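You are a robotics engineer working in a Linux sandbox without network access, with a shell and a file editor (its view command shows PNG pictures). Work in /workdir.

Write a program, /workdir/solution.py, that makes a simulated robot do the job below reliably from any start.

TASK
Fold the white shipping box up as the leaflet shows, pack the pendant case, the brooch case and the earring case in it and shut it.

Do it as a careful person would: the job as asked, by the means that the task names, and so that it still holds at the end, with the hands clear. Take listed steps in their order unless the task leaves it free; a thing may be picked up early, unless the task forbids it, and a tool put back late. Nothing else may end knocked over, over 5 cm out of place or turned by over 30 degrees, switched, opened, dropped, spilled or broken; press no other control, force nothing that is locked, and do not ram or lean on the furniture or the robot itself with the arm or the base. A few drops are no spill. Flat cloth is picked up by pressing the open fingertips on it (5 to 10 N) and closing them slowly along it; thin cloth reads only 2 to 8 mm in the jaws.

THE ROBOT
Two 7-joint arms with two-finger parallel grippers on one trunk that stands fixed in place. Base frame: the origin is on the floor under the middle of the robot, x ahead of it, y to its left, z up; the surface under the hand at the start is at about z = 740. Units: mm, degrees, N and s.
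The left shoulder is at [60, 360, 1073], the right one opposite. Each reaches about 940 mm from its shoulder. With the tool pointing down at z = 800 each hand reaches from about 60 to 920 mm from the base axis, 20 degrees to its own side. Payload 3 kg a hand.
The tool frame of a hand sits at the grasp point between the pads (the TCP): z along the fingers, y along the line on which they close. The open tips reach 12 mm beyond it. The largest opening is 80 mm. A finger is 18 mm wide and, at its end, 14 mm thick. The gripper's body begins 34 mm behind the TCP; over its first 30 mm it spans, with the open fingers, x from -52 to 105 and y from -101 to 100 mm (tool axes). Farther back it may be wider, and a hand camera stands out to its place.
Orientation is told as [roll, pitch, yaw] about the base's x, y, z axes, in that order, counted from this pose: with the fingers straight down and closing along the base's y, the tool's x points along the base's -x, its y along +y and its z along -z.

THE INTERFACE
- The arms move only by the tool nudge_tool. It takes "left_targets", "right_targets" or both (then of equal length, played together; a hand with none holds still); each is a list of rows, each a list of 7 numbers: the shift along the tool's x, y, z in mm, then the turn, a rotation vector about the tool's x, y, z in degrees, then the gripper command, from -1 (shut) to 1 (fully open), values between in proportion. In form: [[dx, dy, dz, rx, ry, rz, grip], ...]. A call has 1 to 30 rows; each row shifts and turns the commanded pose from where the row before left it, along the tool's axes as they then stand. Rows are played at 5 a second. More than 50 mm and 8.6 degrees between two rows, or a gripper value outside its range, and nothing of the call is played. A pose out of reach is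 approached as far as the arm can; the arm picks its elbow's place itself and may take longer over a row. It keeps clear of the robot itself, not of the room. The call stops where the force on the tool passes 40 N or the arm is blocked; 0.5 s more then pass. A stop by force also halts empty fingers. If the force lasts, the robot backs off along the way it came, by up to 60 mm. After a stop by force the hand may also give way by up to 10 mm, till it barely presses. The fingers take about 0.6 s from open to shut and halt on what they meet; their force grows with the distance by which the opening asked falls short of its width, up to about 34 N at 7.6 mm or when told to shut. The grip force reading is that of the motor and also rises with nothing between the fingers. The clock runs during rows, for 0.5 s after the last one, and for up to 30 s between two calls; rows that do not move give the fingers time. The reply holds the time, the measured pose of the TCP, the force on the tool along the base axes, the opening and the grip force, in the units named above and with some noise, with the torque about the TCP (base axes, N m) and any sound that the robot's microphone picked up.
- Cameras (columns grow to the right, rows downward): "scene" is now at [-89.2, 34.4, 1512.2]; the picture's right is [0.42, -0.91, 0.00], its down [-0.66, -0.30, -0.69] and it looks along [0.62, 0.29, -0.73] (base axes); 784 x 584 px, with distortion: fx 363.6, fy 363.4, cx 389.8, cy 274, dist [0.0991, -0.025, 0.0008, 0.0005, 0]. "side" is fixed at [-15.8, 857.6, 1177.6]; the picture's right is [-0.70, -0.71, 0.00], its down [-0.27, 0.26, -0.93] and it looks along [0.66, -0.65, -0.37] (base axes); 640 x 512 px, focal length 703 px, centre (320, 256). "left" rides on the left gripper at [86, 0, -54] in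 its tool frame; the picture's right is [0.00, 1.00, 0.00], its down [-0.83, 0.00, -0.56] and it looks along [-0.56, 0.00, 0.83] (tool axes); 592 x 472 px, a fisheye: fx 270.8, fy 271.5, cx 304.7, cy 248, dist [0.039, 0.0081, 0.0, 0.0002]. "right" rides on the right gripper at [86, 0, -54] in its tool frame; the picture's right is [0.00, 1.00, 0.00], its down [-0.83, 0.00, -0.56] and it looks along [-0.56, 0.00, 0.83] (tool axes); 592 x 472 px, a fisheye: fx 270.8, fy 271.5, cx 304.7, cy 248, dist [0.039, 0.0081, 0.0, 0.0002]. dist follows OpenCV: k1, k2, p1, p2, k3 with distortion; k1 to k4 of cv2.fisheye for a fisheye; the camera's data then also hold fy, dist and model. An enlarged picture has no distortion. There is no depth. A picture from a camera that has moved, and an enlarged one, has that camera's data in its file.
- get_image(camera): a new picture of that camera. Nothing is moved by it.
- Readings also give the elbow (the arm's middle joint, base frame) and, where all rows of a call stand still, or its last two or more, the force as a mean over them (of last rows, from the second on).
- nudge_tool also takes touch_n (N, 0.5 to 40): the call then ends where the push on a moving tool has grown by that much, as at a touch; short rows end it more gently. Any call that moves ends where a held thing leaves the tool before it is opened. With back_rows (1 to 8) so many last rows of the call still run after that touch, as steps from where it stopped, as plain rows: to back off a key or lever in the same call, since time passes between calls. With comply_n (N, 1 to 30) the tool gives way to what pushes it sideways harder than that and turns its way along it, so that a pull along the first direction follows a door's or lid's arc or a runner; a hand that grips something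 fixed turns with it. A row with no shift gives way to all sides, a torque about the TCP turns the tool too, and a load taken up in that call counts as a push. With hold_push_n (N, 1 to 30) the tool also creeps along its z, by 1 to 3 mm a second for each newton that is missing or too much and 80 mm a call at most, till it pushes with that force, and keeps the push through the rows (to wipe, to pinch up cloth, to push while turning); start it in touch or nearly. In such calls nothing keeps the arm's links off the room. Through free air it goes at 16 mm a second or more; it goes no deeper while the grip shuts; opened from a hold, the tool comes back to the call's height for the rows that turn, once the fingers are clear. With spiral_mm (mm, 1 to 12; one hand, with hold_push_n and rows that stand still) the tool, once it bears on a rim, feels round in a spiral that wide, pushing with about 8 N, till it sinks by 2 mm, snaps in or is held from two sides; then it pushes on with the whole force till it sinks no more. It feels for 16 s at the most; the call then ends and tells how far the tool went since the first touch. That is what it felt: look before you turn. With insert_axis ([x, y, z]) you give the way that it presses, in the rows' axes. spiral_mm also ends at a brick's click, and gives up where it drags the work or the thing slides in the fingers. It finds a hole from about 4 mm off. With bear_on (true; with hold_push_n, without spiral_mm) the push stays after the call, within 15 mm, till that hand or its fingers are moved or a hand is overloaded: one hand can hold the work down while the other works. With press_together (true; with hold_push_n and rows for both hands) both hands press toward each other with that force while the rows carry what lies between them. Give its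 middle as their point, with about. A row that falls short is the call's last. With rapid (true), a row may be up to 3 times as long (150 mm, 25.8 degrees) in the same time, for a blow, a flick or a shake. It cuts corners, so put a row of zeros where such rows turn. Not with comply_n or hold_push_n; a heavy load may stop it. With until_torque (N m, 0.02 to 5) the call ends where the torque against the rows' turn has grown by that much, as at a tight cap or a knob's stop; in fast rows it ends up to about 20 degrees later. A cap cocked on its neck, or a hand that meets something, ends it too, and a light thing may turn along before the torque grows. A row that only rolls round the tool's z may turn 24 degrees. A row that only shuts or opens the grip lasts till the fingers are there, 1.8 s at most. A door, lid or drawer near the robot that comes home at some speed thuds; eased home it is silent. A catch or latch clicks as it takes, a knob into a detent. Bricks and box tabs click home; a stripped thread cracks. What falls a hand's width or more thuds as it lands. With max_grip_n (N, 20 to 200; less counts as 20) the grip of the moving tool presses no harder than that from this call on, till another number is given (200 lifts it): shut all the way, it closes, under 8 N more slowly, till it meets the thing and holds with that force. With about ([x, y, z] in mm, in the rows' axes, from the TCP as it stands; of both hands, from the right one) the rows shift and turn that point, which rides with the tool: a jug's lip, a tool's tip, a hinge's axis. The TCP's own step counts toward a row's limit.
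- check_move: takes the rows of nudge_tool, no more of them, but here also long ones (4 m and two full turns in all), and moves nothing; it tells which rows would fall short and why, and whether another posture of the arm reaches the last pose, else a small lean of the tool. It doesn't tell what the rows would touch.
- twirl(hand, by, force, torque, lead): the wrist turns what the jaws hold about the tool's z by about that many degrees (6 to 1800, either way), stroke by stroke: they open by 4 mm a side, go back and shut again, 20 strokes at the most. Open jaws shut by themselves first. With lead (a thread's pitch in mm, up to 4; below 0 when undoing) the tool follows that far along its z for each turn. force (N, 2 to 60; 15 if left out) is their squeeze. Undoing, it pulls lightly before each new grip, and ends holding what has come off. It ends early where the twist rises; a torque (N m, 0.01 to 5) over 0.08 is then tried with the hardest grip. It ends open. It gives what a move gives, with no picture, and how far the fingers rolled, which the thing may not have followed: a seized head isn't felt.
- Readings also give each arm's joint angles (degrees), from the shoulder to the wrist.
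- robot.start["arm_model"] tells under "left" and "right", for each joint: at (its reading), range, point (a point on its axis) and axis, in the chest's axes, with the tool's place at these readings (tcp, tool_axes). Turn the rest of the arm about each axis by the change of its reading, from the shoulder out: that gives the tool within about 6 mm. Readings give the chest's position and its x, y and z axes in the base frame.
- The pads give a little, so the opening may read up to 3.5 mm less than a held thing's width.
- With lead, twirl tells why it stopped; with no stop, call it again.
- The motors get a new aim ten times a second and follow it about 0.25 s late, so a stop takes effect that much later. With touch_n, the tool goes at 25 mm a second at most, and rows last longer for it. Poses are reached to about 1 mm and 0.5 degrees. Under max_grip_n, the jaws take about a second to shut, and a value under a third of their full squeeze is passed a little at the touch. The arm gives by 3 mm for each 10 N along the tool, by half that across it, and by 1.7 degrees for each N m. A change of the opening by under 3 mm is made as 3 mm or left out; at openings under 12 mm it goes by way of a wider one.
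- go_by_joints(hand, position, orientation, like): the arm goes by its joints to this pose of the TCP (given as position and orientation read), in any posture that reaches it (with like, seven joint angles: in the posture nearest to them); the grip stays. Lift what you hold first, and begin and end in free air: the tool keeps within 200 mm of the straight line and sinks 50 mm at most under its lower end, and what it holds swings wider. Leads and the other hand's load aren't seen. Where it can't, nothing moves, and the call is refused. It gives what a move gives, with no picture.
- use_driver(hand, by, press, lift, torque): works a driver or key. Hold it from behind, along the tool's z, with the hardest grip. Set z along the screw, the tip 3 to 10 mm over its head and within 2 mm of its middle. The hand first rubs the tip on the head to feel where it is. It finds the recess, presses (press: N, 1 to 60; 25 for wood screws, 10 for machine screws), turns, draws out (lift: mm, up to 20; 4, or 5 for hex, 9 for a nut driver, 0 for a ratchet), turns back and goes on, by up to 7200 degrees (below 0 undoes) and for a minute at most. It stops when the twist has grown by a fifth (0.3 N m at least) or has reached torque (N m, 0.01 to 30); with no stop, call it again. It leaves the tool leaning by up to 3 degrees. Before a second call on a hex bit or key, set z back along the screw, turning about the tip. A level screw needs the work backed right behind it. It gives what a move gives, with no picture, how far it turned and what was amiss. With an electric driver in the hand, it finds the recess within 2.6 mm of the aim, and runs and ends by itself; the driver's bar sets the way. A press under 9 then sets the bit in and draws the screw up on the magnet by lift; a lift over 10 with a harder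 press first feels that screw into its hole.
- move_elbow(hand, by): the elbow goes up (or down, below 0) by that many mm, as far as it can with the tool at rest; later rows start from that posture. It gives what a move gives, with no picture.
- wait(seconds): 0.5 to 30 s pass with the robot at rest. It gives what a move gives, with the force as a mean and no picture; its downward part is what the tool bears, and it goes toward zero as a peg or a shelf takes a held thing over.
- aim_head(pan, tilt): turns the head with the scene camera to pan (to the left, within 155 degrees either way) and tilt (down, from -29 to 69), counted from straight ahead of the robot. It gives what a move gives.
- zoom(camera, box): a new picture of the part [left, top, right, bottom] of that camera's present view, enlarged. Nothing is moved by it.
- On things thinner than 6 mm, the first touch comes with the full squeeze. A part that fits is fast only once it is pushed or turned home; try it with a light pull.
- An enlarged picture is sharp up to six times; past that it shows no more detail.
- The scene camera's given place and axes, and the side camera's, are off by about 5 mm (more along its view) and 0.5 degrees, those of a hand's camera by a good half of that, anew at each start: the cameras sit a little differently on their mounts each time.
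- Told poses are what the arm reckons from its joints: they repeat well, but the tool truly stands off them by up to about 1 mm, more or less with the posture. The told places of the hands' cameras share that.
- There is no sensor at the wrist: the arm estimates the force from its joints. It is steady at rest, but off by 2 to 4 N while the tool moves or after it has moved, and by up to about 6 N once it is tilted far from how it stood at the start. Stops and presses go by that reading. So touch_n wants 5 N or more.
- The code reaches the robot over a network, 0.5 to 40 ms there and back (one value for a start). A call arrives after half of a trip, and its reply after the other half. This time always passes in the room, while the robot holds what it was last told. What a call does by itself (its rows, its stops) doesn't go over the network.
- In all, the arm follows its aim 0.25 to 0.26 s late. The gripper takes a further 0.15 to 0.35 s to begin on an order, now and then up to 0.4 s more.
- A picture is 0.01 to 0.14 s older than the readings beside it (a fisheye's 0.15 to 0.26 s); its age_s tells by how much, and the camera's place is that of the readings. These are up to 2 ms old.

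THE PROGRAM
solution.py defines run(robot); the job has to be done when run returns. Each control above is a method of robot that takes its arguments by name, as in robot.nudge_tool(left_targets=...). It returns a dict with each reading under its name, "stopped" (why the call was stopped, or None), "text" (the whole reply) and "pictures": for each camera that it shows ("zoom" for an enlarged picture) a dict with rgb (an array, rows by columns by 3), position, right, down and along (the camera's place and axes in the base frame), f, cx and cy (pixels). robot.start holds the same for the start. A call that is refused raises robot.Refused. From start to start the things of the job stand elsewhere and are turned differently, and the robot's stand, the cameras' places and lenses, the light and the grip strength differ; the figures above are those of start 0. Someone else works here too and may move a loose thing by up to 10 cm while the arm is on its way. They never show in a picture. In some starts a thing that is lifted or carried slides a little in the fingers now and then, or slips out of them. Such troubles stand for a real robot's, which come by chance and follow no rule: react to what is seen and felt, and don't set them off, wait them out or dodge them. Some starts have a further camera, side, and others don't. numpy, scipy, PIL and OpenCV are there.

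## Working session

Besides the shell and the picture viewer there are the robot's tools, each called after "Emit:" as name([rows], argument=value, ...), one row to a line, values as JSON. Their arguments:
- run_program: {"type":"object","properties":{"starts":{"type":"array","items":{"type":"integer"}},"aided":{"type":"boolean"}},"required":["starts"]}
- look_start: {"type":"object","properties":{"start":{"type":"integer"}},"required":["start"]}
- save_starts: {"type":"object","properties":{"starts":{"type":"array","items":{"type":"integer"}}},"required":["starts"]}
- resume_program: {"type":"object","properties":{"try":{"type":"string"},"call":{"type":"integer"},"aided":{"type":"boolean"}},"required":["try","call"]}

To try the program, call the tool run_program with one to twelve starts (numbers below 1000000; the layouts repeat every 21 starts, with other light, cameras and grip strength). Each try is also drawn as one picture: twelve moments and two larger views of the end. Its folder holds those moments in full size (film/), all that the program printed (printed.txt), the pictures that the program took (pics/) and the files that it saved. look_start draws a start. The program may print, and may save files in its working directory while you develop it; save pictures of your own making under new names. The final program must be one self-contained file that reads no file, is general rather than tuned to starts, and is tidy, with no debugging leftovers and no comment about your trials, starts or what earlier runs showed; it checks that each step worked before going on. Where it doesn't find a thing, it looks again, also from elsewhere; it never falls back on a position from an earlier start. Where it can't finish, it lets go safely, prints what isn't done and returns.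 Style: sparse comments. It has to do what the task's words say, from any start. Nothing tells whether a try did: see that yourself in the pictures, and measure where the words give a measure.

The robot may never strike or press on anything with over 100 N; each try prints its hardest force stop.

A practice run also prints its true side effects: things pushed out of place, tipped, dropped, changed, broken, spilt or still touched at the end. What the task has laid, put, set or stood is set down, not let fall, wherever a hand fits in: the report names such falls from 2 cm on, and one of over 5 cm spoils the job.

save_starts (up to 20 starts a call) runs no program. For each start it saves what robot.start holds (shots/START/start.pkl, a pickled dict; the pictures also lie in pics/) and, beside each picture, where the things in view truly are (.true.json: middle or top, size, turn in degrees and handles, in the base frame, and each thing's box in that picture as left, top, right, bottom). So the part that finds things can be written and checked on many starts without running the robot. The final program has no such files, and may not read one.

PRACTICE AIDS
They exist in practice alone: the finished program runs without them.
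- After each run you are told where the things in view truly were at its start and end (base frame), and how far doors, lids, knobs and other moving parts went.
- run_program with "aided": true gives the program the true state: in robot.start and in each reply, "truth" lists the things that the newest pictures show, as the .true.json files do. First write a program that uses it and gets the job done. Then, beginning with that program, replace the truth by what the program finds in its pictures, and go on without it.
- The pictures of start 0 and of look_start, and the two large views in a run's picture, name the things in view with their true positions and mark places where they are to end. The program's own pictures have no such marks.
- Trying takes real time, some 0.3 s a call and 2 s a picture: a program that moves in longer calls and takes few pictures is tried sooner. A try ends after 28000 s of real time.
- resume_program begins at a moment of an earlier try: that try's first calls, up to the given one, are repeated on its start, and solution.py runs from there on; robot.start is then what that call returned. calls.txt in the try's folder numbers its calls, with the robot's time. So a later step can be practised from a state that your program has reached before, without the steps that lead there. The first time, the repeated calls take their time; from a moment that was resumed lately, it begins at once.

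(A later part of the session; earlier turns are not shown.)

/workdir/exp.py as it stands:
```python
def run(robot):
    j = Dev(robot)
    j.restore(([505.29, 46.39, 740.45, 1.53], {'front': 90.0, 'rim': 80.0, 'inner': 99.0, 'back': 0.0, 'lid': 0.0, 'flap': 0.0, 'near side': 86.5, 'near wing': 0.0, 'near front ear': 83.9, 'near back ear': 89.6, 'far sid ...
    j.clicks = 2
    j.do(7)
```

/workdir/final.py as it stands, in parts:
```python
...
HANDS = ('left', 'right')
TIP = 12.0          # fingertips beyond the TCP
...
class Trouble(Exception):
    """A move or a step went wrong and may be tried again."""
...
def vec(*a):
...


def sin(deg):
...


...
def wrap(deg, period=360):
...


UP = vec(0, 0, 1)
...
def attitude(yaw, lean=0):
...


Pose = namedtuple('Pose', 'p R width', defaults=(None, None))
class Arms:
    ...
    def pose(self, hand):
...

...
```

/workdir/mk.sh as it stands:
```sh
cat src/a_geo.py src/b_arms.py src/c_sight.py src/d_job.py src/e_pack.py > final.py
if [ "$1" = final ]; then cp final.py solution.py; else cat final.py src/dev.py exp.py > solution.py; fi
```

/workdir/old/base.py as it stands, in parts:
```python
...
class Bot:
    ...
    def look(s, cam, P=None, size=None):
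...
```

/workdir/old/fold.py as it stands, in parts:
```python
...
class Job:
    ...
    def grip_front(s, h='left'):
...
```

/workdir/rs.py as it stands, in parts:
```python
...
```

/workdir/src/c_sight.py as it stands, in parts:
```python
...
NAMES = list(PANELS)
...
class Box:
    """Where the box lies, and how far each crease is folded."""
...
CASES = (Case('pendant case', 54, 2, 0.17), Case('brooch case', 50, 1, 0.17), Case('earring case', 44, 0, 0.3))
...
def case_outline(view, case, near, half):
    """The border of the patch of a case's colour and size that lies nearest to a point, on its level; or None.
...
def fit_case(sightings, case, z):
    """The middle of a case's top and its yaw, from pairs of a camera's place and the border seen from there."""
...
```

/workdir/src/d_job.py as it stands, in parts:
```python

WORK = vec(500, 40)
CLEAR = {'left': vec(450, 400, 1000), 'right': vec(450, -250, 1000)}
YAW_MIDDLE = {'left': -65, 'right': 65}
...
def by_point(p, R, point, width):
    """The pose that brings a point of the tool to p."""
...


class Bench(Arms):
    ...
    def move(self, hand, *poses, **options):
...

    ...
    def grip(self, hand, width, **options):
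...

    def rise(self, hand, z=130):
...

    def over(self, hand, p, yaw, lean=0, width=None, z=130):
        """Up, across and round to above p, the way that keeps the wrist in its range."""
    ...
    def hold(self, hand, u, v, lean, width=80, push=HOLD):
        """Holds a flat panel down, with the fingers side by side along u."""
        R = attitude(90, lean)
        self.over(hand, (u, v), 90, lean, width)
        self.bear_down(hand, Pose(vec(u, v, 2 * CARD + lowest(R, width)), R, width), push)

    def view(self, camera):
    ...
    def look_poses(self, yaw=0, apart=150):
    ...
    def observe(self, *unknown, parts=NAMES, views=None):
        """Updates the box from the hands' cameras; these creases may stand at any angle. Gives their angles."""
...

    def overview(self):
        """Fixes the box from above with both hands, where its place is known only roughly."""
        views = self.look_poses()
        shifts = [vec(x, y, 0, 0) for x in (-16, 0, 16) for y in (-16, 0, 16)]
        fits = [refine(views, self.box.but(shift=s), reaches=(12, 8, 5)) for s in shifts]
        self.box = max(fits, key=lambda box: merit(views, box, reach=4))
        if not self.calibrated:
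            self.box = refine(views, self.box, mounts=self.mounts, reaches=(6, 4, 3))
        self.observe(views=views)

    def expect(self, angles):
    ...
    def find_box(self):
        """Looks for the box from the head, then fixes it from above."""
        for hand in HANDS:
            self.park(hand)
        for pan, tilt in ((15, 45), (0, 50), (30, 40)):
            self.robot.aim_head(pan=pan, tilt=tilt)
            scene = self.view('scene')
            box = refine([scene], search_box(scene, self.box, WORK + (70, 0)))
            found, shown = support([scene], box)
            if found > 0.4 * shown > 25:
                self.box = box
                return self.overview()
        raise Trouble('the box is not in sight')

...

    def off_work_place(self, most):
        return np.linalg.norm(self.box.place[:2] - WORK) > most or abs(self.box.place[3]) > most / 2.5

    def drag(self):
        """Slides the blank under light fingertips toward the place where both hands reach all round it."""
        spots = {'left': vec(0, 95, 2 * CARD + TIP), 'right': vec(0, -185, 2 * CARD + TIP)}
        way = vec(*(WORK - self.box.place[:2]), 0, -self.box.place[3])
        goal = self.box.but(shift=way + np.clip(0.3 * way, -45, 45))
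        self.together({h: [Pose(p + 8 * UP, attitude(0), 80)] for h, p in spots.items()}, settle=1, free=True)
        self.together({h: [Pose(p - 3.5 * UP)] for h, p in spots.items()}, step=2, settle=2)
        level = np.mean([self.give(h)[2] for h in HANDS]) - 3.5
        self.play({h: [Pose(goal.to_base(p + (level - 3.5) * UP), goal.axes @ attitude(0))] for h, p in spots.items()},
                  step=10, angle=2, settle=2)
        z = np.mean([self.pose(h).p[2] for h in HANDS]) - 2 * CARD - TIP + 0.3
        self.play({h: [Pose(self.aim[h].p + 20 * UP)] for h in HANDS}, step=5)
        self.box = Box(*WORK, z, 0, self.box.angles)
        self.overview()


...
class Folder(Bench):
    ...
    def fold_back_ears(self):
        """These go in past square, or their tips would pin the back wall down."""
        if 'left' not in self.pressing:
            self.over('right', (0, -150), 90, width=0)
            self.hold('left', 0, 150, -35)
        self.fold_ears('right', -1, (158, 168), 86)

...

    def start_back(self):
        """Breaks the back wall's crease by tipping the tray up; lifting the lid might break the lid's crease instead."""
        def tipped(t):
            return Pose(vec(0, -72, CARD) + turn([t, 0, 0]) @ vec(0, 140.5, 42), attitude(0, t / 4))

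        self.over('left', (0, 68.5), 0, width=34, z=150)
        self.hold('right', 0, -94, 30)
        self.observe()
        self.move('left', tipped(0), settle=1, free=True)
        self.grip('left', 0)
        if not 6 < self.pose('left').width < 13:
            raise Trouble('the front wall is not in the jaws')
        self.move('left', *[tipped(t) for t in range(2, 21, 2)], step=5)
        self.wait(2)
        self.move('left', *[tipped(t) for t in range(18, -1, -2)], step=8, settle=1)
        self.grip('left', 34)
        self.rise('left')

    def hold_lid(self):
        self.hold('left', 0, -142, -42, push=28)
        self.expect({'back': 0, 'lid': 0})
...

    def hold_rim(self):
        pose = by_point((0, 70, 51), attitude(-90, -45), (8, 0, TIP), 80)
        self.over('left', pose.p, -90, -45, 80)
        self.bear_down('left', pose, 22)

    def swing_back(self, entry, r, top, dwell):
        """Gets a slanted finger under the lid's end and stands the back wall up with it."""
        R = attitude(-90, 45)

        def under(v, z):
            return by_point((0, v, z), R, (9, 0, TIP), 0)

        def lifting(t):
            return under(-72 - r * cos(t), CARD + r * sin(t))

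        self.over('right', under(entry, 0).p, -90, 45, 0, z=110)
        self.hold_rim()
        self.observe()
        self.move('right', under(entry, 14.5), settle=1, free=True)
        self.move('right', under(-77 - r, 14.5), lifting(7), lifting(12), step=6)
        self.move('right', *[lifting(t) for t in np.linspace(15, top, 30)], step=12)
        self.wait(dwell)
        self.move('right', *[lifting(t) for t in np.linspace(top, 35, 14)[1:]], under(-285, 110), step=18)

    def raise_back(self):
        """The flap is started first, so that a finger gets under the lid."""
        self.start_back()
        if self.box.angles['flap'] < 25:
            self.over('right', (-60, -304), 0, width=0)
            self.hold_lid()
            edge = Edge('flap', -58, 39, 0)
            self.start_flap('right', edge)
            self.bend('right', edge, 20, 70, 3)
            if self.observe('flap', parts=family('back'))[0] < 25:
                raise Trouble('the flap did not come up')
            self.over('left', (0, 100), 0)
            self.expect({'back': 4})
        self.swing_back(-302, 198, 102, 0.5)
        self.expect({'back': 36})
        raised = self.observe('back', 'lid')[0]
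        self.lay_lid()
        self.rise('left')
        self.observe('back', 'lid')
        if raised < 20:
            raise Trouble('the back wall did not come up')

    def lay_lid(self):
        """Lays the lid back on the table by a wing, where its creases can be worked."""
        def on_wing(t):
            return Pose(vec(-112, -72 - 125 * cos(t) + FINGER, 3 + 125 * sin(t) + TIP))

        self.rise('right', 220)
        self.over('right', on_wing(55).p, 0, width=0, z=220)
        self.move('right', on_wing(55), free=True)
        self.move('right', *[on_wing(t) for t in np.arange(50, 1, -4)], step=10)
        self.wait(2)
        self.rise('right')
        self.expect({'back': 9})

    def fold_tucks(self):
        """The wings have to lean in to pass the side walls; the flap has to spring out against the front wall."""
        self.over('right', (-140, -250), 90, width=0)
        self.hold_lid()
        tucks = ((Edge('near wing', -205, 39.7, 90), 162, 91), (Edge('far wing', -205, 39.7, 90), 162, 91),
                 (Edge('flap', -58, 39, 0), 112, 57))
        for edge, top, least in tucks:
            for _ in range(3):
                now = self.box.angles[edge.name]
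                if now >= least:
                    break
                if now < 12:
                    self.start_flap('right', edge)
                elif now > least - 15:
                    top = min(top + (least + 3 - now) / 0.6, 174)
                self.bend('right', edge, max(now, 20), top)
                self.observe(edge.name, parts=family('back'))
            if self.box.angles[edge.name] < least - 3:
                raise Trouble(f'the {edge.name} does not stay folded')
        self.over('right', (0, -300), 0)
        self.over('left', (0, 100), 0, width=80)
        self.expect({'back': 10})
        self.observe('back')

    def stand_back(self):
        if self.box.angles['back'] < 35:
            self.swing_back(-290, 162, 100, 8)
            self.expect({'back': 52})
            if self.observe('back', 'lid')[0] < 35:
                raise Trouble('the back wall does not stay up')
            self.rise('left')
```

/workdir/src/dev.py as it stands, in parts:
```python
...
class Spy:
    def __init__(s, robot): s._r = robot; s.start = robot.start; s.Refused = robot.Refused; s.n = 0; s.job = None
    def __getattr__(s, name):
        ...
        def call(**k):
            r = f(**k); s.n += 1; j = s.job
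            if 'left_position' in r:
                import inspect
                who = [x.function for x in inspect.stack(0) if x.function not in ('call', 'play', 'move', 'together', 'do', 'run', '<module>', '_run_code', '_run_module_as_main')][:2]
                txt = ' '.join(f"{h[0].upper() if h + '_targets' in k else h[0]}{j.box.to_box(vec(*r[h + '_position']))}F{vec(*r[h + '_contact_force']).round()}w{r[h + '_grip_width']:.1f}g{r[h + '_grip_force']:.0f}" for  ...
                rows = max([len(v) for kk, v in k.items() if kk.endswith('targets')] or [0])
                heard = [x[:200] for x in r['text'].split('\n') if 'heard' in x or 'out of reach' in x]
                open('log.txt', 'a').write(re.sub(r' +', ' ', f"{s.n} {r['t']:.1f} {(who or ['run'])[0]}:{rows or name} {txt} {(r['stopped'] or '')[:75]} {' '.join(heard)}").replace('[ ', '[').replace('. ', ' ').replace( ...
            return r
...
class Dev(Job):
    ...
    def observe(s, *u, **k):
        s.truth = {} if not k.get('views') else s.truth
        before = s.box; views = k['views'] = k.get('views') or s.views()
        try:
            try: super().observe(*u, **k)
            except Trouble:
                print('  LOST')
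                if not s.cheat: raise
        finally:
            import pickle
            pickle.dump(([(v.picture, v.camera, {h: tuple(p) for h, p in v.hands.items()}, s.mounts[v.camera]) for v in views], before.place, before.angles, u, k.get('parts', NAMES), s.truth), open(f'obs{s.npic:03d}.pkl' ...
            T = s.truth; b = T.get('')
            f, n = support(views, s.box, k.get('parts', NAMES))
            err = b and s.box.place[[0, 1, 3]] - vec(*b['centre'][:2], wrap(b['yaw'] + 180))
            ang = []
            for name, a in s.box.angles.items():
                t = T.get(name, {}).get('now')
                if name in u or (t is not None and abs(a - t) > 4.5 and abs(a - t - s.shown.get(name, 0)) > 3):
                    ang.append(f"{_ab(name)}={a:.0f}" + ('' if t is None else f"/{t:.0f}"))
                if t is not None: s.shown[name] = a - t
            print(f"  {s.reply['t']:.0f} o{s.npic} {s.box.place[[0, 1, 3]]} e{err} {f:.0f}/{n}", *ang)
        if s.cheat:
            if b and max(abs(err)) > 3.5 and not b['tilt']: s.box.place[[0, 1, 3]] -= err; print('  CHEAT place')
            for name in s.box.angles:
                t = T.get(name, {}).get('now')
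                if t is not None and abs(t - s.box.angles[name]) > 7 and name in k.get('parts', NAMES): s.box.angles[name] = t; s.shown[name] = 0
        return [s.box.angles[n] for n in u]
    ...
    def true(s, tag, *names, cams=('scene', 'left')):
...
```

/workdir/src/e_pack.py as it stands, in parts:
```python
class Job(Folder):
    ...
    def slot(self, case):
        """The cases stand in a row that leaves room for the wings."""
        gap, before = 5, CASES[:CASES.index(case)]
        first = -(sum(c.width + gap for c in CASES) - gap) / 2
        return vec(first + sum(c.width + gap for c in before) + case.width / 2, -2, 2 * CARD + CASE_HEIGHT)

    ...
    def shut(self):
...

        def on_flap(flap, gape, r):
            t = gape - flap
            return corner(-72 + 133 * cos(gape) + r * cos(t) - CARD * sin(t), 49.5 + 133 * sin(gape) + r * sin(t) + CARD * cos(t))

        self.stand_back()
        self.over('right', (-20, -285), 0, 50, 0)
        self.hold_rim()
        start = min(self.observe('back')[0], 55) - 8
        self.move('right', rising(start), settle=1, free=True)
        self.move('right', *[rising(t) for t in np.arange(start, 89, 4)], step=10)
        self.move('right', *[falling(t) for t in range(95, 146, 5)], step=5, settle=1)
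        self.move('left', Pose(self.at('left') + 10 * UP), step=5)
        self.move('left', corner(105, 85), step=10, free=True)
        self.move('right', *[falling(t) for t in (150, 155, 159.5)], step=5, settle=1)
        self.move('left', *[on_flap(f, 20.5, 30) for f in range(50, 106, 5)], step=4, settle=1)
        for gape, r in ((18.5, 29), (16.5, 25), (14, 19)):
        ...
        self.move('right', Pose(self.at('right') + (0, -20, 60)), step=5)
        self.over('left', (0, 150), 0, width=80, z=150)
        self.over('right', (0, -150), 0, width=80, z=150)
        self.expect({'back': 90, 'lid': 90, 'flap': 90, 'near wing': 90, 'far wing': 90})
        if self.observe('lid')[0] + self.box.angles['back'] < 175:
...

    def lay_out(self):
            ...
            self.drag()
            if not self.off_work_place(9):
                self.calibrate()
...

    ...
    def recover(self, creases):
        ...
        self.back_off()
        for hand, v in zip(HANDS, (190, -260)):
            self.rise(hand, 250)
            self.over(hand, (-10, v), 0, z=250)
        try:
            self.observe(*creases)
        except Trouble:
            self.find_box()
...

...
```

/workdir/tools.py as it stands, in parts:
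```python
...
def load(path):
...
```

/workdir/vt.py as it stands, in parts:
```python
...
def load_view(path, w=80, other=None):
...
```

View /workdir/v/a.png

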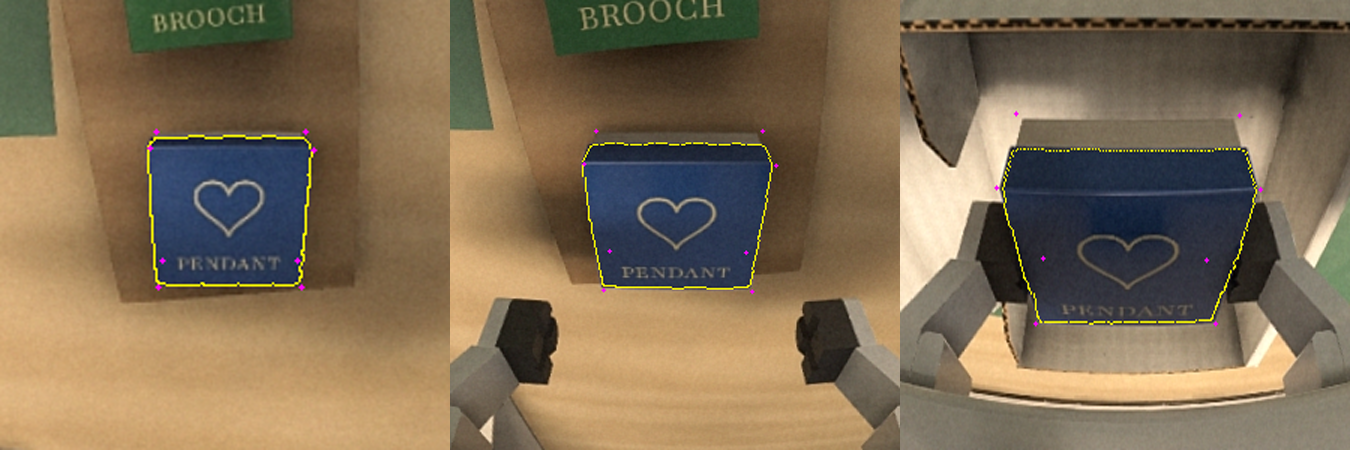

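```bash
cd /workdir; ls shots | tr '\n' ' '; ls shots/1 shots/1/pics; cat > t9.py <<'E'
from vt import *
import os
for d in sorted(glob.glob('shots/*'),key=lambda s:int(s.split('/')[1])):
    f=d+'/pics/000_left.png'; v=load_view(f)
    T=json.load(open(f[:-4]+'.true.json')); T=T if isinstance(T,list) else T.get('things',T)
    T={t['name']:t for t in T}; out=[]
    for case in CASES:
        t0=time.time(); b=case_outline(v,case,vec(590,400,764.5),300); t=T.get(case.name)
        if b is None: out.append('none'+('!' if t else '')); continue
        x=fit_case([(v.origin,b)],case,764.5)
        out.append(str(np.r_[x[:3]-t['centre']-10*UP,wrap(x[3]-t['yaw'],90)].round()) if t else 'FALSE'+str(x))
    print(d[6:],*out,round(time.time()-t0,1))
E
python3 t9.py
```

```text
0 1 10 11 12 13 14 15 16 17 18 19 2 20 3 4 5 6 7 8 9 shots/1:
pics
start.pkl

shots/1/pics:
000_left.json
000_left.png
000_left.true.json
000_right.json
000_right.png
000_right.true.json
000_scene.json
000_scene.png
000_scene.true.json
000_side.json
000_side.png
000_side.true.json
0 [-1. -1. -1. -0.] [ 1. -2. -4. -0.] [ 1. -3. -4. -0.] 0.1
1 [-3.  4. -3.  1.] [-2.  4. -3.  0.] [-3.  4. -3.  0.] 0.1
2 [ 3. -2. -4. -0.] [ 6. -1. -6.  0.] [ 5. -2. -5.  0.] 0.1
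3 [ 4. -6. -2.  0.] [ 8. -7. -4.  0.] [13. -8. -6.  1.] 0.1
4 [ 8. -6. -4.  0.] [ 7. -5. -5. -0.] [ 5. -3. -4. -0.] 0.1
5 [-2. -6. -2.  0.] [ 3. -6. -6.  1.] [ 2. -4. -5.  0.] 0.1
6 [ 2. -1. -2. -0.] [ 4. -1. -5. -1.] [ 5. -1. -4. -1.] 0.1
7 [ 2. -0. -2.  0.] [ 4. -0. -4.  0.] [ 7. -1. -4. -1.] 0.1
8 [ 6.  1. -2.  1.] [11.  2. -4.  1.] [14.  1. -5. -1.] 0.1
9 [ 1. -1. -2. -0.] [ 2. -0. -4. -0.] [ 4. -0. -5.  0.] 0.1
10 [ 2. -6. -4. -0.] [ 6. -7. -7.  0.] [ 6. -7. -5. -0.] 0.1
11 [-2. -3. -3. -0.] [ 0. -3. -4. -1.] [-0. -3. -3. -1.] 0.1
12 [ 1. -2. -3. -0.] [ 2. -1. -4. -0.] [ 0. -0. -2.  0.] 0.1
13 [-1.  1. -1.  0.] [ 3.  0. -3.  1.] [ 4.  1. -5. -0.] 0.1
14 [ 0. -7. -3.  0.] [ 3. -6. -6.  1.] [ 2. -6. -3.  0.] 0.1
15 [ 3.  0. -2.  0.] [ 3.  0. -3.  0.] [ 4.  1. -1. -0.] 0.1
16 [ 3. -0. -3. -0.] [ 3. -1. -3. -1.] [ 1. -1. -3.  0.] 0.1
17 [ 4.  0. -4. -0.] [ 6.  1. -5. -0.] [ 8.  1. -5.  1.] 0.1
18 [  5. -10.  -4.  -0.] [ 7. -9. -5. -0.] [ 7. -9. -5.  2.] 0.1
19 [11.  3. -5. -0.] [11.  3. -7. -0.] [ 8.  2. -4. -0.] 0.1
20 [ 7. -0. -2.  0.] [ 6. -4. -5. -0.] [ 3. -5. -2.  0.] 0.1
```

```bash
cd /workdir; python3 - <<'E'
p='src/d_job.py'; s=open(p).read()
def rep(a,b):
    global s
    assert s.count(a)==1,(a,s.count(a)); s=s.replace(a,b)
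rep("""        self.over(hand, (u, v), 90, lean, width)
""","""        self.over(hand, (u, v), 90, lean, width)
        self.observe()
""")
rep("""        self.over('left', pose.p, -90, -45, 80)
""","""        self.over('left', pose.p, -90, -45, 80)
        self.observe()
""")
rep("""        self.hold_rim()
        self.observe()
""","""        self.hold_rim()
""")
rep("""        self.expect({'back': 36})
        raised = self.observe('back', 'lid')[0]
        self.lay_lid()
        self.rise('left')
        self.observe('back', 'lid')
        if raised < 20:
            raise Trouble('the back wall did not come up')
""","""        self.rise('right', 230)
        self.over('right', (-60, -200), 0, z=230)
        self.expect({'back': 36})
        if self.observe('back', 'lid')[0] < 20:
            raise Trouble('the back wall did not come up')
""")
rep("""        self.rise('right', 220)
        self.over('right', on_wing(55).p, 0, width=0, z=220)
""","""        if 'left' not in self.pressing:
            self.hold_rim()
        self.over('right', on_wing(55).p, 0, width=0, z=230)
""")
rep("""        self.expect({'back': 9})
""","""        self.rise('left')
        self.expect({'back': 9})
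        self.observe('back', 'lid')
""")
rep("""        self.over('right', (-140, -250), 90, width=0)
        self.hold_lid()
""","""        if self.box.angles['back'] > 18:
            self.lay_lid()
        self.over('right', (-140, -250), 90, width=0)
        self.hold_lid()
""")
rep("""            if self.observe('back', 'lid')[0] < 35:
                raise Trouble('the back wall does not stay up')
            self.rise('left')
""","""            if self.look('back', 'lid')[0] < 35:
                raise Trouble('the back wall does not stay up')
""")
rep("""    def overview(self):
""","""    def look(self, *unknown):
        \"\"\"Observes the box with both hands high above it.\"\"\"
        for hand, v in (('right', -260), ('left', 190)):
            self.rise(hand, 250 if hand == 'right' else 130)
            self.over(hand, (-10, v), 0, z=250)
        return self.observe(*unknown)

    def overview(self):
""")
open(p,'w').write(s)
p='src/e_pack.py'; s=open(p).read()
rep("gap, before = 5,","gap, before = 6,")
rep("""        start = min(self.observe('back')[0], 55) - 8
""","""        start = min(self.box.angles['back'], 55) - 8
""")
rep("""        self.over('left', (0, 150), 0, width=80, z=150)
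        self.over('right', (0, -150), 0, width=80, z=150)
""","""        self.over('left', (0, 150), 0, z=150)
        self.over('right', (0, -150), 0, z=150)
""")
rep("""        for hand, v in zip(HANDS, (190, -260)):
            self.rise(hand, 250)
            self.over(hand, (-10, v), 0, z=250)
        try:
            self.observe(*creases)
""","""        try:
            self.look(*creases)
""")
open(p,'w').write(s)
p='src/dev.py'; s=open(p).read()
rep("if t is not None and abs(t - s.box.angles[name]) > 7 and name in k.get('parts', NAMES): s.box.angles[name] = t; s.shown[name] = 0","if t is not None and abs(t - s.box.angles[name]) > 12 and name in k.get('parts', NAMES) and (name != 'back' or 'parts' not in k): s.box.angles[name] = t; s.shown[name] = 0; print('  CHEAT', name)")
open(p,'w').write(s)
E
tail -3 runs/073_start19/states.txt | cut -c1-420; python3 rs.py 073_start19 9 "j.clicks = 2
j.do(9)"
```

```text
8 66 561.4 ([506.5, 45.97, 740.46, 1.22], {'front': 89.0, 'rim': 82.5, 'inner': 103.9, 'back': 8.0, 'lid': -0.8, 'flap': 37.8, 'near side': 88.0, 'near wing': 0.0, 'near front ear': 91.0, 'near back ear': 91.2, 'far side': 90.2, 'far wing': 0.0, 'far front ear': 89.6, 'far back ear': 93.6}, {'left': [-1.05, -3.43, -2.61, -0.29, 0.22, 0.16], 'right': [0.97, -0.59, -0.61, 0.11, -0.08, 0.26]}) []
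9 124 680.0 ([505.84, 47.1, 740.46, 1.14], {'front': 89.2, 'rim': 83.3, 'inner': 104.3, 'back': 12.3, 'lid': 0.0, 'flap': 62.7, 'near side': 89.7, 'near wing': 92.5, 'near front ear': 91.0, 'near back ear': 88.4, 'far side': 89.4, 'far wing': 97.6, 'far front ear': 89.2, 'far back ear': 92.8}, {'left': [-1.05, -3.43, -2.61, -0.29, 0.22, 0.16], 'right': [0.97, -0.59, -0.61, 0.11, -0.08, 0.26]}) []
10 141 719.2 ([505.07, 44.84, 740.46, 1.33], {'front': 88.7, 'rim': 80.1, 'inner': 98.5, 'back': 51.1, 'lid': 0.6, 'flap': 62.7, 'near side': 91.0, 'near wing': 93.9, 'near front ear': 86.8, 'near back ear': 94.1, 'far side': 88.5, 'far wing': 98.9, 'far front ear': 88.9, 'far back ear': 94.2}, {'left': [-1.05, -3.43, -2.61, -0.29, 0.22, 0.16], 'right': [0.97, -0.59, -0.61, 0.11, -0.08, 0.26]}) []
resume 073_start19 372
```

```bash
cd /workdir; python3 - <<'E'
p='src/d_job.py'; s=open(p).read()
a='''so that a finger gets under the lid."""
        self.start_back()
'''
assert a in s
s=s.replace(a,'''so that a finger gets under the lid."""
        if self.box.angles['back'] > 20:
            return
        self.start_back()
''')
open(p,'w').write(s)
E
sh mk.sh
```

```text
(no output)
```

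Emit:
resume_program(try="073_start19", call=372, aided=true)

```text
start 19: the program ran to its end; ended at 694 s after 11 calls; force stops 0; side effects: order box roll is still touched; picture: runs/074_start19/film.png
truly, at the start (base frame, mm): white shipping box middle [670.0, 120.0, 741.0], turned -180.0 degrees; pendant case middle [677.0, 381.0, 756.0], turned 92.0 degrees; white shipping box inside top [670.0, 118.0, 743.0], turned -180.0 degrees; brooch case middle [593.0, 370.0, 756.0], turned 97.0 degrees; earring case middle [510.0, 360.0, 756.0], turned 102.0 degrees; white shipping box back wall middle [670.0, 24.0, 741.0], turned to -0.0 degrees (shut 90.0, open 0.0); white shipping box lid middle [670.0, -67.0, 741.0], turned to 0.0 degrees (shut 90.0, open 0.0); white shipping box left back ear middle [790.0, 24.0, 741.0], turned to 0.0 degrees (shut 90.0, open 0.0); white shipping box right back ear middle [550.0, 24.0, 741.0], turned to 0.0 degrees (shut 90.0, open 0.0); white shipping box left lid wing middle [780.0, -70.0, 741.0], turned to 0.0 degrees (shut 90.0, open 0.0); white shipping box right lid wing middle [560.0, -70.0, 741.0], turned to 0.0 degrees (shut 90.0, open 0.0); white shipping box left side middle [791.0, 120.0, 741.0], turned to 0.0 degrees (shut 90.0, open 0.0); white shipping box right side middle [549.0, 120.0, 741.0], turned to 0.0 degrees (shut 90.0, open 0.0); white shipping box lid flap middle [670.0, -153.0, 741.0], turned to 0.0 degrees (shut 90.0, open 0.0); box leaflet middle [930.0, 60.0, 873.0], turned -90.0 degrees; white shipping box front wall middle [670.0, 215.0, 741.0], turned to -0.0 degrees (shut 90.0, open 0.0)
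truly, at the end (base frame, mm): white shipping box middle [507.0, 48.0, 742.0], turned -179.0 degrees; pendant case middle [677.0, 381.0, 756.0], turned 92.0 degrees; white shipping box inside top [507.0, 47.0, 743.0], turned -179.0 degrees; brooch case middle [593.0, 370.0, 756.0], turned 97.0 degrees; earring case middle [510.0, 360.0, 756.0], turned 102.0 degrees; white shipping box wall top middle [506.0, 117.0, 790.0], turned to 82.1 degrees (shut 90.0, open 0.0); white shipping box inner wall middle [506.0, 113.0, 767.0], turned to 96.9 degrees (shut 90.0, open 0.0); white shipping box front wall middle [506.0, 120.0, 766.0], turned to 89.5 degrees (shut 90.0, open 0.0); white shipping box lid flap middle [512.0, -206.0, 796.0], turned to 63.1 degrees (shut 90.0, open 0.0); white shipping box left front ear middle [574.0, 118.0, 766.0], turned to 89.6 degrees (shut 90.0, open 0.0); white shipping box right front ear middle [438.0, 115.0, 766.0], turned to 89.6 degrees (shut 90.0, open 0.0); white shipping box left side middle [604.0, 50.0, 766.0], turned to 88.8 degrees (shut 90.0, open 0.0); white shipping box right side middle [410.0, 46.0, 766.0], turned to 88.8 degrees (shut 90.0, open 0.0); white shipping box lid middle [511.0, -136.0, 764.0], turned to -0.2 degrees (shut 90.0, open 0.0); white shipping box right lid wing middle [420.0, -137.0, 783.0], turned to 92.4 degrees (shut 90.0, open 0.0); white shipping box left lid wing middle [601.0, -133.0, 782.0], turned to 95.4 degrees (shut 90.0, open 0.0)
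truly, parts that move: white shipping box back wall turns from 90 (shut) to 0 (open) degrees: -0 at the start, -0 to 89.5 on the way, 11.3 at the end; white shipping box lid turns from 90 (shut) to 0 (open) degrees: 0 at the start, -2.6 to 11.6 on the way, -0.2 at the end; white shipping box left back ear turns from 90 (shut) to 0 (open) degrees: 0 at the start, 0 to 91.9 on the way, 91.9 at the end; white shipping box right back ear turns from 90 (shut) to 0 (open) degrees: 0 at the start, 0 to 89.8 on the way, 89.8 at the end; white shipping box left lid wing turns from 90 (shut) to 0 (open) degrees: 0 at the start, 0 to 160.3 on the way, 95.4 at the end; white shipping box right lid wing turns from 90 (shut) to 0 (open) degrees: 0 at the start, 0 to 155.5 on the way, 92.4 at the end; white shipping box left side turns from 90 (shut) to 0 (open) degrees: 0 at the start, 0 to 88.9 on the way, 88.8 at the end; white shipping box right side turns from 90 (shut) to 0 (open) degrees: 0 at the start, 0 to 88.9 on the way, 88.8 at the end
== 9 standing the back wall up t=680.0
  688 o2 [506.2  46.7   1.3] e[-0.8 -1.3  0.3] 404/628 ri=86/81 in=105/98
TROUBLE 693.7 stopped in row 3 (right hand): the arm was blocked; the commanded pose is now the measured one
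```

```bash
cd /workdir; cat runs/074_start19/log.txt | cut -c1-220; grep -n -i "elbow\|blocked" runs/074_start19/calls.txt | tail -5 | cut -c1-300; ls runs/074_start19/pics runs/074_start19/film
```

```text
1 683.1 over:13 l[-1.3 99.4 130.1]F[-0 -1 1]w79.8g0 R[0.2 -304.7 109.7]F[-2 -2 1]w0.0g14 
2 684.0 tuck_elbow:move_elbow l[-1.3 99.4 130.1]F[-0 -1 1]w79.8g0 r[0.3 -304.7 109.7]F[-2 -2 1]w0.0g14 right hand out of reach, approached as far as the arm can: row 1
3 687.1 over:13 L[-0.2 73.4 129.8]F[-0 -0 1]w79.8g0 r[0.2 -304.7 109.8]F[-2 -0 1]w0.0g14 
4 688.1 wait:wait l[0 73.6 129.8]F[-1 0 0]w79.8g0 r[0.3 -304.7 109.7]F[-1 -0 1]w0.0g15 
7 689.4 bear_down:3 L[0.2 73.1 70.5]F[-2 1 0]w79.8g0 r[-0.9 -304.4 109.8]F[-3 0 -0]w0.0g14 
8 691.3 bear_down:7 L[1 72 65.7]F[-5 1 20]w79.8g0 r[-1.2 -304.2 110 ]F[-2 -0 1]w0.0g15 
9 692.4 swing_back:5 l[1.2 72.3 66.1]F[-5 1 3]w80.0g0 R[-0.2 -304.9 76.9]F[-1 1 1]w0.0g14 stopped in row 3 (right hand): the arm was blocked; the commanded pose is n 
10 693.7 _take_stop:4 L[1.2 72.2 65.6]F[-6 -1 24]w80.0g0 r[-0.7 -304.7 76.7]F[-1 0 1]w0.0g14 
143:143 251.6 s move_elbow
163:163 289.6 s move_elbow
374:374 684.0 s move_elbow
runs/074_start19/film:
00_451s.png
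01_476s.png
02_502s.png
03_528s.png
04_558s.png
05_590s.png
06_590s.png
07_621s.png
08_654s.png
09_689s.png
10_694s.png
11_694s.png

runs/074_start19/pics:
425_right.json
425_right.png
430_left.json
430_left.png
431_right.json
431_right.png
437_scene.json
437_scene.png
```

View /workdir/runs/074_start19/film.png

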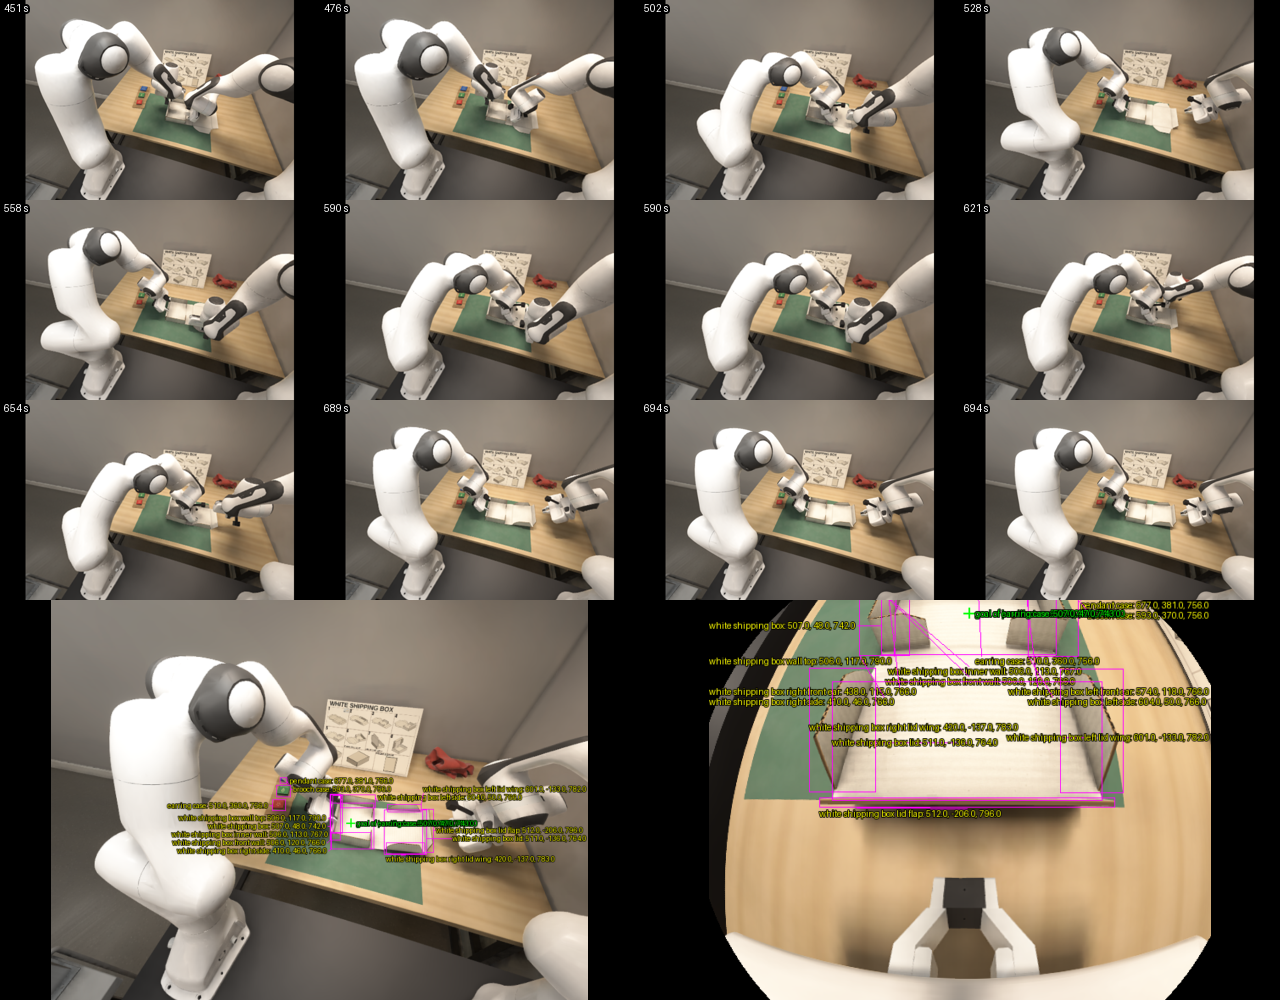

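```bash
cd /workdir; tail -12 runs/074_start19/calls.txt; python3 - <<'E'
import pickle
s=pickle.load(open('/workdir/shots/19/start.pkl','rb'))
for j in s['arm_model']['right']['joints'] if 'joints' in s['arm_model']['right'] else [s['arm_model']['right']]: print(j)
E
grep -n "def " tools.py; ls old
```

```text
372 680.0 s get_image
373 683.1 s nudge_tool
374 684.0 s move_elbow
375 687.1 s nudge_tool
376 688.1 s wait
377 688.1 s get_image
378 688.1 s get_image
379 689.4 s nudge_tool
380 691.3 s nudge_tool
381 692.4 s nudge_tool
382 693.7 s nudge_tool
383 693.7 s get_image
{'at': [28.96, 35.43, 3.64, 79.89, -2.33, 64.8, 32.9], 'range': [[-164.0, 164.0], [-99.0, 99.0], [-164.0, 164.0], [6.0, 174.0], [-164.0, 164.0], [-33.0, 179.0], [-209.0, 119.0]], 'point': [[60.0, -360.0, 0.0], [60.0, -360.0, 0.0], [220.3, -271.3, 257.5], [276.4, -234.2, 209.8], [599.3, -29.2, 120.6], [599.3, -29.2, 120.6], [673.1, 18.6, 13.5]], 'axis': [[0.0, 0.0, 1.0], [-0.4842, 0.8749, 0.0], [0.5072, 0.2807, 0.8149], [-0.5285, 0.8482, 0.0368], [0.7593, 0.4916, -0.4265], [-0.5435, 0.8394, 0.0], [-0.0006, -0.0004, -1.0]], 'slides': [False, False, False, False, False, False, False], 'tcp': [673.1, 18.6, -86.5], 'tool_axes': [[-1.0, -0.0004, 0.0006], [-0.0004, 1.0, -0.0004], [-0.0006, -0.0004, -1.0]]}
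2:def load(path):
7:def proj(c,P):
20:def ortho(c,x0,x1,y0,y1,z,s):
24:def grid(im,x0,x1,y0,y1,s,step=20):
32:def save(p,im): cv2.imwrite(p,np.ascontiguousarray(im[:,:,::-1]))
33:def montage(paths,out,cols=3,w=None,rot=False,label=True):
base.py
base0.py
fold.py
fold_v1.py
```

```bash
cd /workdir; python3 - <<'E'
p='src/dev.py'; s=open(p).read()
a="""                heard = [x[:200]"""
s=s.replace(a,"""                open('joints.txt', 'a').write(f"{s.n} {r['t']:.1f} {r['left_joint angles']} {r['left_elbow']} {r['right_joint angles']} {r['right_elbow']}\\n")
"""+a)
open(p,'w').write(s)
E
python3 rs.py 073_start19 9 "j.clicks = 2
j.aim['left'] = j.pressing['left'] = j.pose('left')._replace(p=j.pose('left').p - 8 * UP)
R = attitude(-90, 45)
under = lambda v, z: by_point((0, v, z), R, (9, 0, TIP), 0)
def P(tag): print(tag, j.reply['t'], j.box.to_box(j.pose('right').p), j.reply['right_joint angles'], j.reply['right_elbow'], j.force('right'))
P('start')
print(robot.check_move(right_targets=j._rows({'right': [Pose(j.box.to_base(under(-290, 14.5).p))]}, 30, 6)[0]['right'])['text'][:600])
for z in (90, 75, 60, 45, 30, 14.5):
    try: j.move('right', under(-290, z), step=15)
    except Trouble as e: print(e)
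    P(z)
print(j.reply['text'])"
```

```text
resume 073_start19 372
```

Emit:
resume_program(try="074_start19", call=380)

```text
start 19: the program ran to its end; ended at 701 s after 9 calls; force stops 0; side effects: order box roll is still touched; picture: runs/075_start19/film.png
truly, at the start (base frame, mm): white shipping box middle [670.0, 120.0, 741.0], turned -180.0 degrees; pendant case middle [677.0, 381.0, 756.0], turned 92.0 degrees; white shipping box inside top [670.0, 118.0, 743.0], turned -180.0 degrees; brooch case middle [593.0, 370.0, 756.0], turned 97.0 degrees; earring case middle [510.0, 360.0, 756.0], turned 102.0 degrees; white shipping box back wall middle [670.0, 24.0, 741.0], turned to -0.0 degrees (shut 90.0, open 0.0); white shipping box lid middle [670.0, -67.0, 741.0], turned to 0.0 degrees (shut 90.0, open 0.0); white shipping box left back ear middle [790.0, 24.0, 741.0], turned to 0.0 degrees (shut 90.0, open 0.0); white shipping box right back ear middle [550.0, 24.0, 741.0], turned to 0.0 degrees (shut 90.0, open 0.0); white shipping box left lid wing middle [780.0, -70.0, 741.0], turned to 0.0 degrees (shut 90.0, open 0.0); white shipping box right lid wing middle [560.0, -70.0, 741.0], turned to 0.0 degrees (shut 90.0, open 0.0); white shipping box left side middle [791.0, 120.0, 741.0], turned to 0.0 degrees (shut 90.0, open 0.0); white shipping box right side middle [549.0, 120.0, 741.0], turned to 0.0 degrees (shut 90.0, open 0.0); white shipping box lid flap middle [670.0, -153.0, 741.0], turned to 0.0 degrees (shut 90.0, open 0.0); box leaflet middle [930.0, 60.0, 873.0], turned -90.0 degrees; white shipping box front wall middle [670.0, 215.0, 741.0], turned to -0.0 degrees (shut 90.0, open 0.0)
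truly, at the end (base frame, mm): white shipping box middle [508.0, 47.0, 741.0], turned -179.0 degrees; pendant case middle [677.0, 381.0, 756.0], turned 92.0 degrees; white shipping box inside top [508.0, 46.0, 743.0], turned -179.0 degrees; brooch case middle [593.0, 370.0, 756.0], turned 97.0 degrees; earring case middle [510.0, 360.0, 756.0], turned 102.0 degrees; white shipping box wall top middle [507.0, 116.0, 790.0], turned to 82.6 degrees (shut 90.0, open 0.0); white shipping box inner wall middle [507.0, 112.0, 767.0], turned to 96.4 degrees (shut 90.0, open 0.0); white shipping box front wall middle [507.0, 119.0, 766.0], turned to 89.4 degrees (shut 90.0, open 0.0); white shipping box lid flap middle [513.0, -206.0, 798.0], turned to 63.1 degrees (shut 90.0, open 0.0); white shipping box left front ear middle [575.0, 117.0, 766.0], turned to 89.6 degrees (shut 90.0, open 0.0); white shipping box right front ear middle [439.0, 114.0, 766.0], turned to 89.6 degrees (shut 90.0, open 0.0); white shipping box lid middle [511.0, -136.0, 766.0], turned to -0.6 degrees (shut 90.0, open 0.0); white shipping box left side middle [605.0, 49.0, 766.0], turned to 88.8 degrees (shut 90.0, open 0.0); white shipping box right side middle [411.0, 46.0, 766.0], turned to 88.8 degrees (shut 90.0, open 0.0); white shipping box right lid wing middle [420.0, -137.0, 784.0], turned to 92.4 degrees (shut 90.0, open 0.0); white shipping box left lid wing middle [602.0, -134.0, 784.0], turned to 95.4 degrees (shut 90.0, open 0.0)
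truly, parts that move: white shipping box back wall turns from 90 (shut) to 0 (open) degrees: -0 at the start, -0 to -0 on the way, -0 at the end; white shipping box lid turns from 90 (shut) to 0 (open) degrees: 0 at the start, -0.6 to 0 on the way, -0.6 at the end; white shipping box left back ear turns from 90 (shut) to 0 (open) degrees: 0 at the start, 0 to 91.9 on the way, 91.9 at the end; white shipping box right back ear turns from 90 (shut) to 0 (open) degrees: 0 at the start, 0 to 89.8 on the way, 89.8 at the end; white shipping box left lid wing turns from 90 (shut) to 0 (open) degrees: 0 at the start, 0 to 95.4 on the way, 95.4 at the end; white shipping box right lid wing turns from 90 (shut) to 0 (open) degrees: 0 at the start, 0 to 92.4 on the way, 92.4 at the end; white shipping box left side turns from 90 (shut) to 0 (open) degrees: 0 at the start, 0 to 88.8 on the way, 88.8 at the end; white shipping box right side turns from 90 (shut) to 0 (open) degrees: 0 at the start, 0 to 88.8 on the way, 88.8 at the end
start 691.3 [  -0.2 -304.8  110.1] [-35.9, 18.3, 37.2, 140.1, 56.3, 41.7, 40.1] [219.9, -414.9, 1351.9] [-2.  -0.2  0.6]
every row is in reach
90 692.2 [  -0.  -305.1   92.4] [-35.6, 21.7, 36.6, 139.5, 57.0, 39.8, 37.5] [234.2, -424.0, 1341.9] [-1.7 -0.4  1. ]
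75 693.1 [  -0.  -304.7   77.5] [-35.0, 24.5, 36.0, 138.8, 57.0, 37.9, 36.2] [244.9, -429.9, 1333.0] [ 0.2 -0.3 -0.2]
stopped in row 2 (right hand): the arm was blocked; the commanded pose is now the measured one
60 695.8 [   0.6 -302.2   73.9] [-34.6, 25.2, 36.0, 138.6, 57.2, 37.2, 35.8] [247.9, -431.0, 1329.8] [-1.6  0.8  0.4]
stopped in row 2 (right hand): the arm was blocked (forearm on something outside); the commanded pose is now the measured one
45 697.8 [   0.6 -302.4   70.8] [-34.0, 25.5, 35.5, 138.5, 57.5, 36.9, 35.2] [250.0, -429.9, 1329.0] [-1.2 -0.2  0.5]
stopped in row 2 (right hand): the arm was blocked; the commanded pose is now the measured one
30 699.4 [   0.4 -300.9   68.6] [-30.2, 25.0, 32.0, 138.2, 59.6, 38.0, 33.9] [252.1, -421.1, 1329.9] [-2.3 -0.5 -0.1]
stopped in row 4 (right hand): the arm was blocked; the commanded pose is now the measured one
14.5 700.6 [   0.3 -304.1   43. ] [-29.6, 29.6, 30.8, 136.6, 59.5, 35.8, 31.7] [269.9, -430.9, 1313.1] [-1.2 -0.7  1. ]
t: 700.6
left_position: [506.7, 117.7, 806.6]
left_orientation: [-0.1, -46.0, -88.5]
left_contact_force: [-0.2, 0.3, -0.5]
left_wrist_torque: [-0.04, 0.25, -0.02]
left_grip_width: 79.8
left_grip_force: 0.0
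left_joint angles: [5.4, 24.6, 15.1, 134.1, 84.9, 36.6, -147.9]
left_elbow: [261.1, 318.9, 1327.1]
right_position: [512.2, -256.9, 783.5]
right_orientation: [0.7, 45.0, -87.9]
right_contact_force: [-1.2, -0.7, 1.0]
right_wrist_torque: [0.05, 0.01, -0.15]
right_grip_width: 0.0
right_grip_force: 14.6
right_joint angles: [-29.6, 29.6, 30.8, 136.6, 59.5, 35.8, 31.7]
right_elbow: [269.9, -430.9, 1313.1]
right joints allow a turn about the tool's z of: [90.0, -330.0]
the right forearm leant on something, up to 15 N
chest position: [-0.2, 0.3, 1072.9]
chest axes: [[1.0, 0.0, 0.0001], [0.0, 1.0, -0.0003], [-0.0001, 0.0003, 1.0]]
head pan, tilt: [15.0, 44.9]
hardest press of base, trunk or arm so far: 34 N
stops so far: 5
stopped in row 4 (right hand): the arm was blocked; the commanded pose is now the measured one
```

```bash
cd /workdir; python3 - <<'E'
p='src/d_job.py'; s=open(p).read()
def rep(a,b):
    global s
    assert s.count(a)==1,(a,s.count(a)); s=s.replace(a,b)
rep("WORK = vec(500, 40)\n","WORK = vec(500, 40)         # where both hands reach all round the blank\nTRAY = vec(500, 115)        # where the right arm has room behind the lid\n")
rep("""    def off_work_place(self, most):
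        return np.linalg.norm(self.box.place[:2] - WORK) > most or abs(self.box.place[3]) > most / 2.5
""","""    def off(self, place, most):
        return np.linalg.norm(self.box.place[:2] - place) > most or abs(self.box.place[3]) > most / 2.5
""")
rep('''"""Slides the blank under light fingertips toward the place where both hands reach all round it."""''','''"""Slides the blank under light fingertips toward the work place."""''')
rep("""        self.over('left', (0, 68.5), 0, width=34, z=150)
        self.hold('right', 0, -94, 30)
        self.observe()
        self.move('left', tipped(0), settle=1, free=True)
        self.grip('left', 0)
        if not 6 < self.pose('left').width < 13:
            raise Trouble('the front wall is not in the jaws')
""","""        self.over('left', (0, 68.5), 0, width=34, z=150)
        self.hold('right', 0, -94, 30)
        self.observe()
        self.grip_front()
""")
rep("""    def start_back(self):
""","""    def grip_front(self):
        self.move('left', Pose((0, 68.5, 90), attitude(0), 34), free=True)
        self.move('left', Pose((0, 68.5, 42)), step=10, settle=1)
        self.grip('left', 0)
        if not 6 < self.pose('left').width < 13:
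            raise Trouble('the front wall is not in the jaws')

    def draw_tray(self):
        \"\"\"Draws the tray to its place by the front wall.\"\"\"
        for _ in range(3):
            if not self.off(TRAY, 15):
                return
            self.look()
            self.grip_front()
            self.box = Box(*TRAY, self.box.place[2], 0, self.box.angles)
            self.move('left', Pose((0, 68.5, 42.5), attitude(0)), step=8, angle=2, settle=2)
            self.grip('left', 34)
            self.fix(self.look_views())
        raise Trouble('the tray does not come to its place')

    def start_back(self):
""")
rep("""    def hold_rim(self):
        pose = by_point((0, 70, 51), attitude(-90, -45), (8, 0, TIP), 80)
        self.over('left', pose.p, -90, -45, 80)
""","""    def hold_rim(self, yaw=90):
        pose = by_point((0, 70, 51), attitude(yaw, -44), (-8 * sin(yaw), 0, TIP), 80)
        self.over('left', pose.p, yaw, -44, 80)
""")
rep("""    def look(self, *unknown):
        \"\"\"Observes the box with both hands high above it.\"\"\"
        for hand, v in (('right', -260), ('left', 190)):
            self.rise(hand, 250 if hand == 'right' else 130)
            self.over(hand, (-10, v), 0, z=250)
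        return self.observe(*unknown)

    def overview(self):
        \"\"\"Fixes the box from above with both hands, where its place is known only roughly.\"\"\"
        views = self.look_poses()
""","""    def look_views(self):
        for hand, v in (('right', -230), ('left', 170)):
            self.rise(hand, 240 if hand == 'right' else 130)
            self.over(hand, (-10, v), 0, z=240)
        return self.views()

    def look(self, *unknown):
        \"\"\"Observes the box with both hands high above it.\"\"\"
        return self.observe(*unknown, views=self.look_views())

    def fix(self, views):
        \"\"\"Observes the box where its place is known only roughly.\"\"\"
""")
rep("                return self.overview()\n","                return self.fix(self.look_poses())\n")
rep("        self.overview()\n","        self.fix(self.look_poses())\n")
rep("""            return
        self.start_back()
""","""            return
        self.draw_tray()
        self.start_back()
""")
rep("""        if self.box.angles['back'] > 18:
""","""        self.draw_tray()
        if self.box.angles['back'] > 18:
""")
rep("""    def stand_back(self):
""","""    def stand_back(self):
        self.draw_tray()
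""")
open(p,'w').write(s)
p='src/e_pack.py'; s=open(p).read()
rep("if not self.off_work_place(9):","if not self.off(WORK, 9):")
rep("        self.hold_rim()\n","        self.hold_rim(-90)\n")
open(p,'w').write(s)
p='src/dev.py'; s=open(p).read()
rep("if 'heard' in x or 'out of reach' in x]","if 'heard' in x or 'out of reach' in x or 'leant' in x]\n                hard = [x for x in r['text'].split('\\n') if 'hardest press' in x]\n                if hard and hard != s.hard: s.hard = hard; print('  !!', r['t'], hard[0][-22:], (who or [''])[0])")
rep("s.n = 0; s.job = None","s.n = 0; s.job = None; s.hard = None")
open(p,'w').write(s)
E
python3 rs.py 069_start19 7 "j.clicks = 2
print([x for x in robot.start['text'].split('\\\\n') if 'hardest' in x])
j.do(7)"; cat exp.py | tail -3
```

```text
resume 069_start19 248
    j.clicks = 2
    print([x for x in robot.start['text'].split('\\n') if 'hardest' in x])
    j.do(7)
```

```bash
cd /workdir; python3 rs.py 069_start19 7 "j.clicks = 2
print([x for x in robot.start['text'].splitlines() if 'hardest' in x])
j.do(7)"
```

```text
resume 069_start19 248
```

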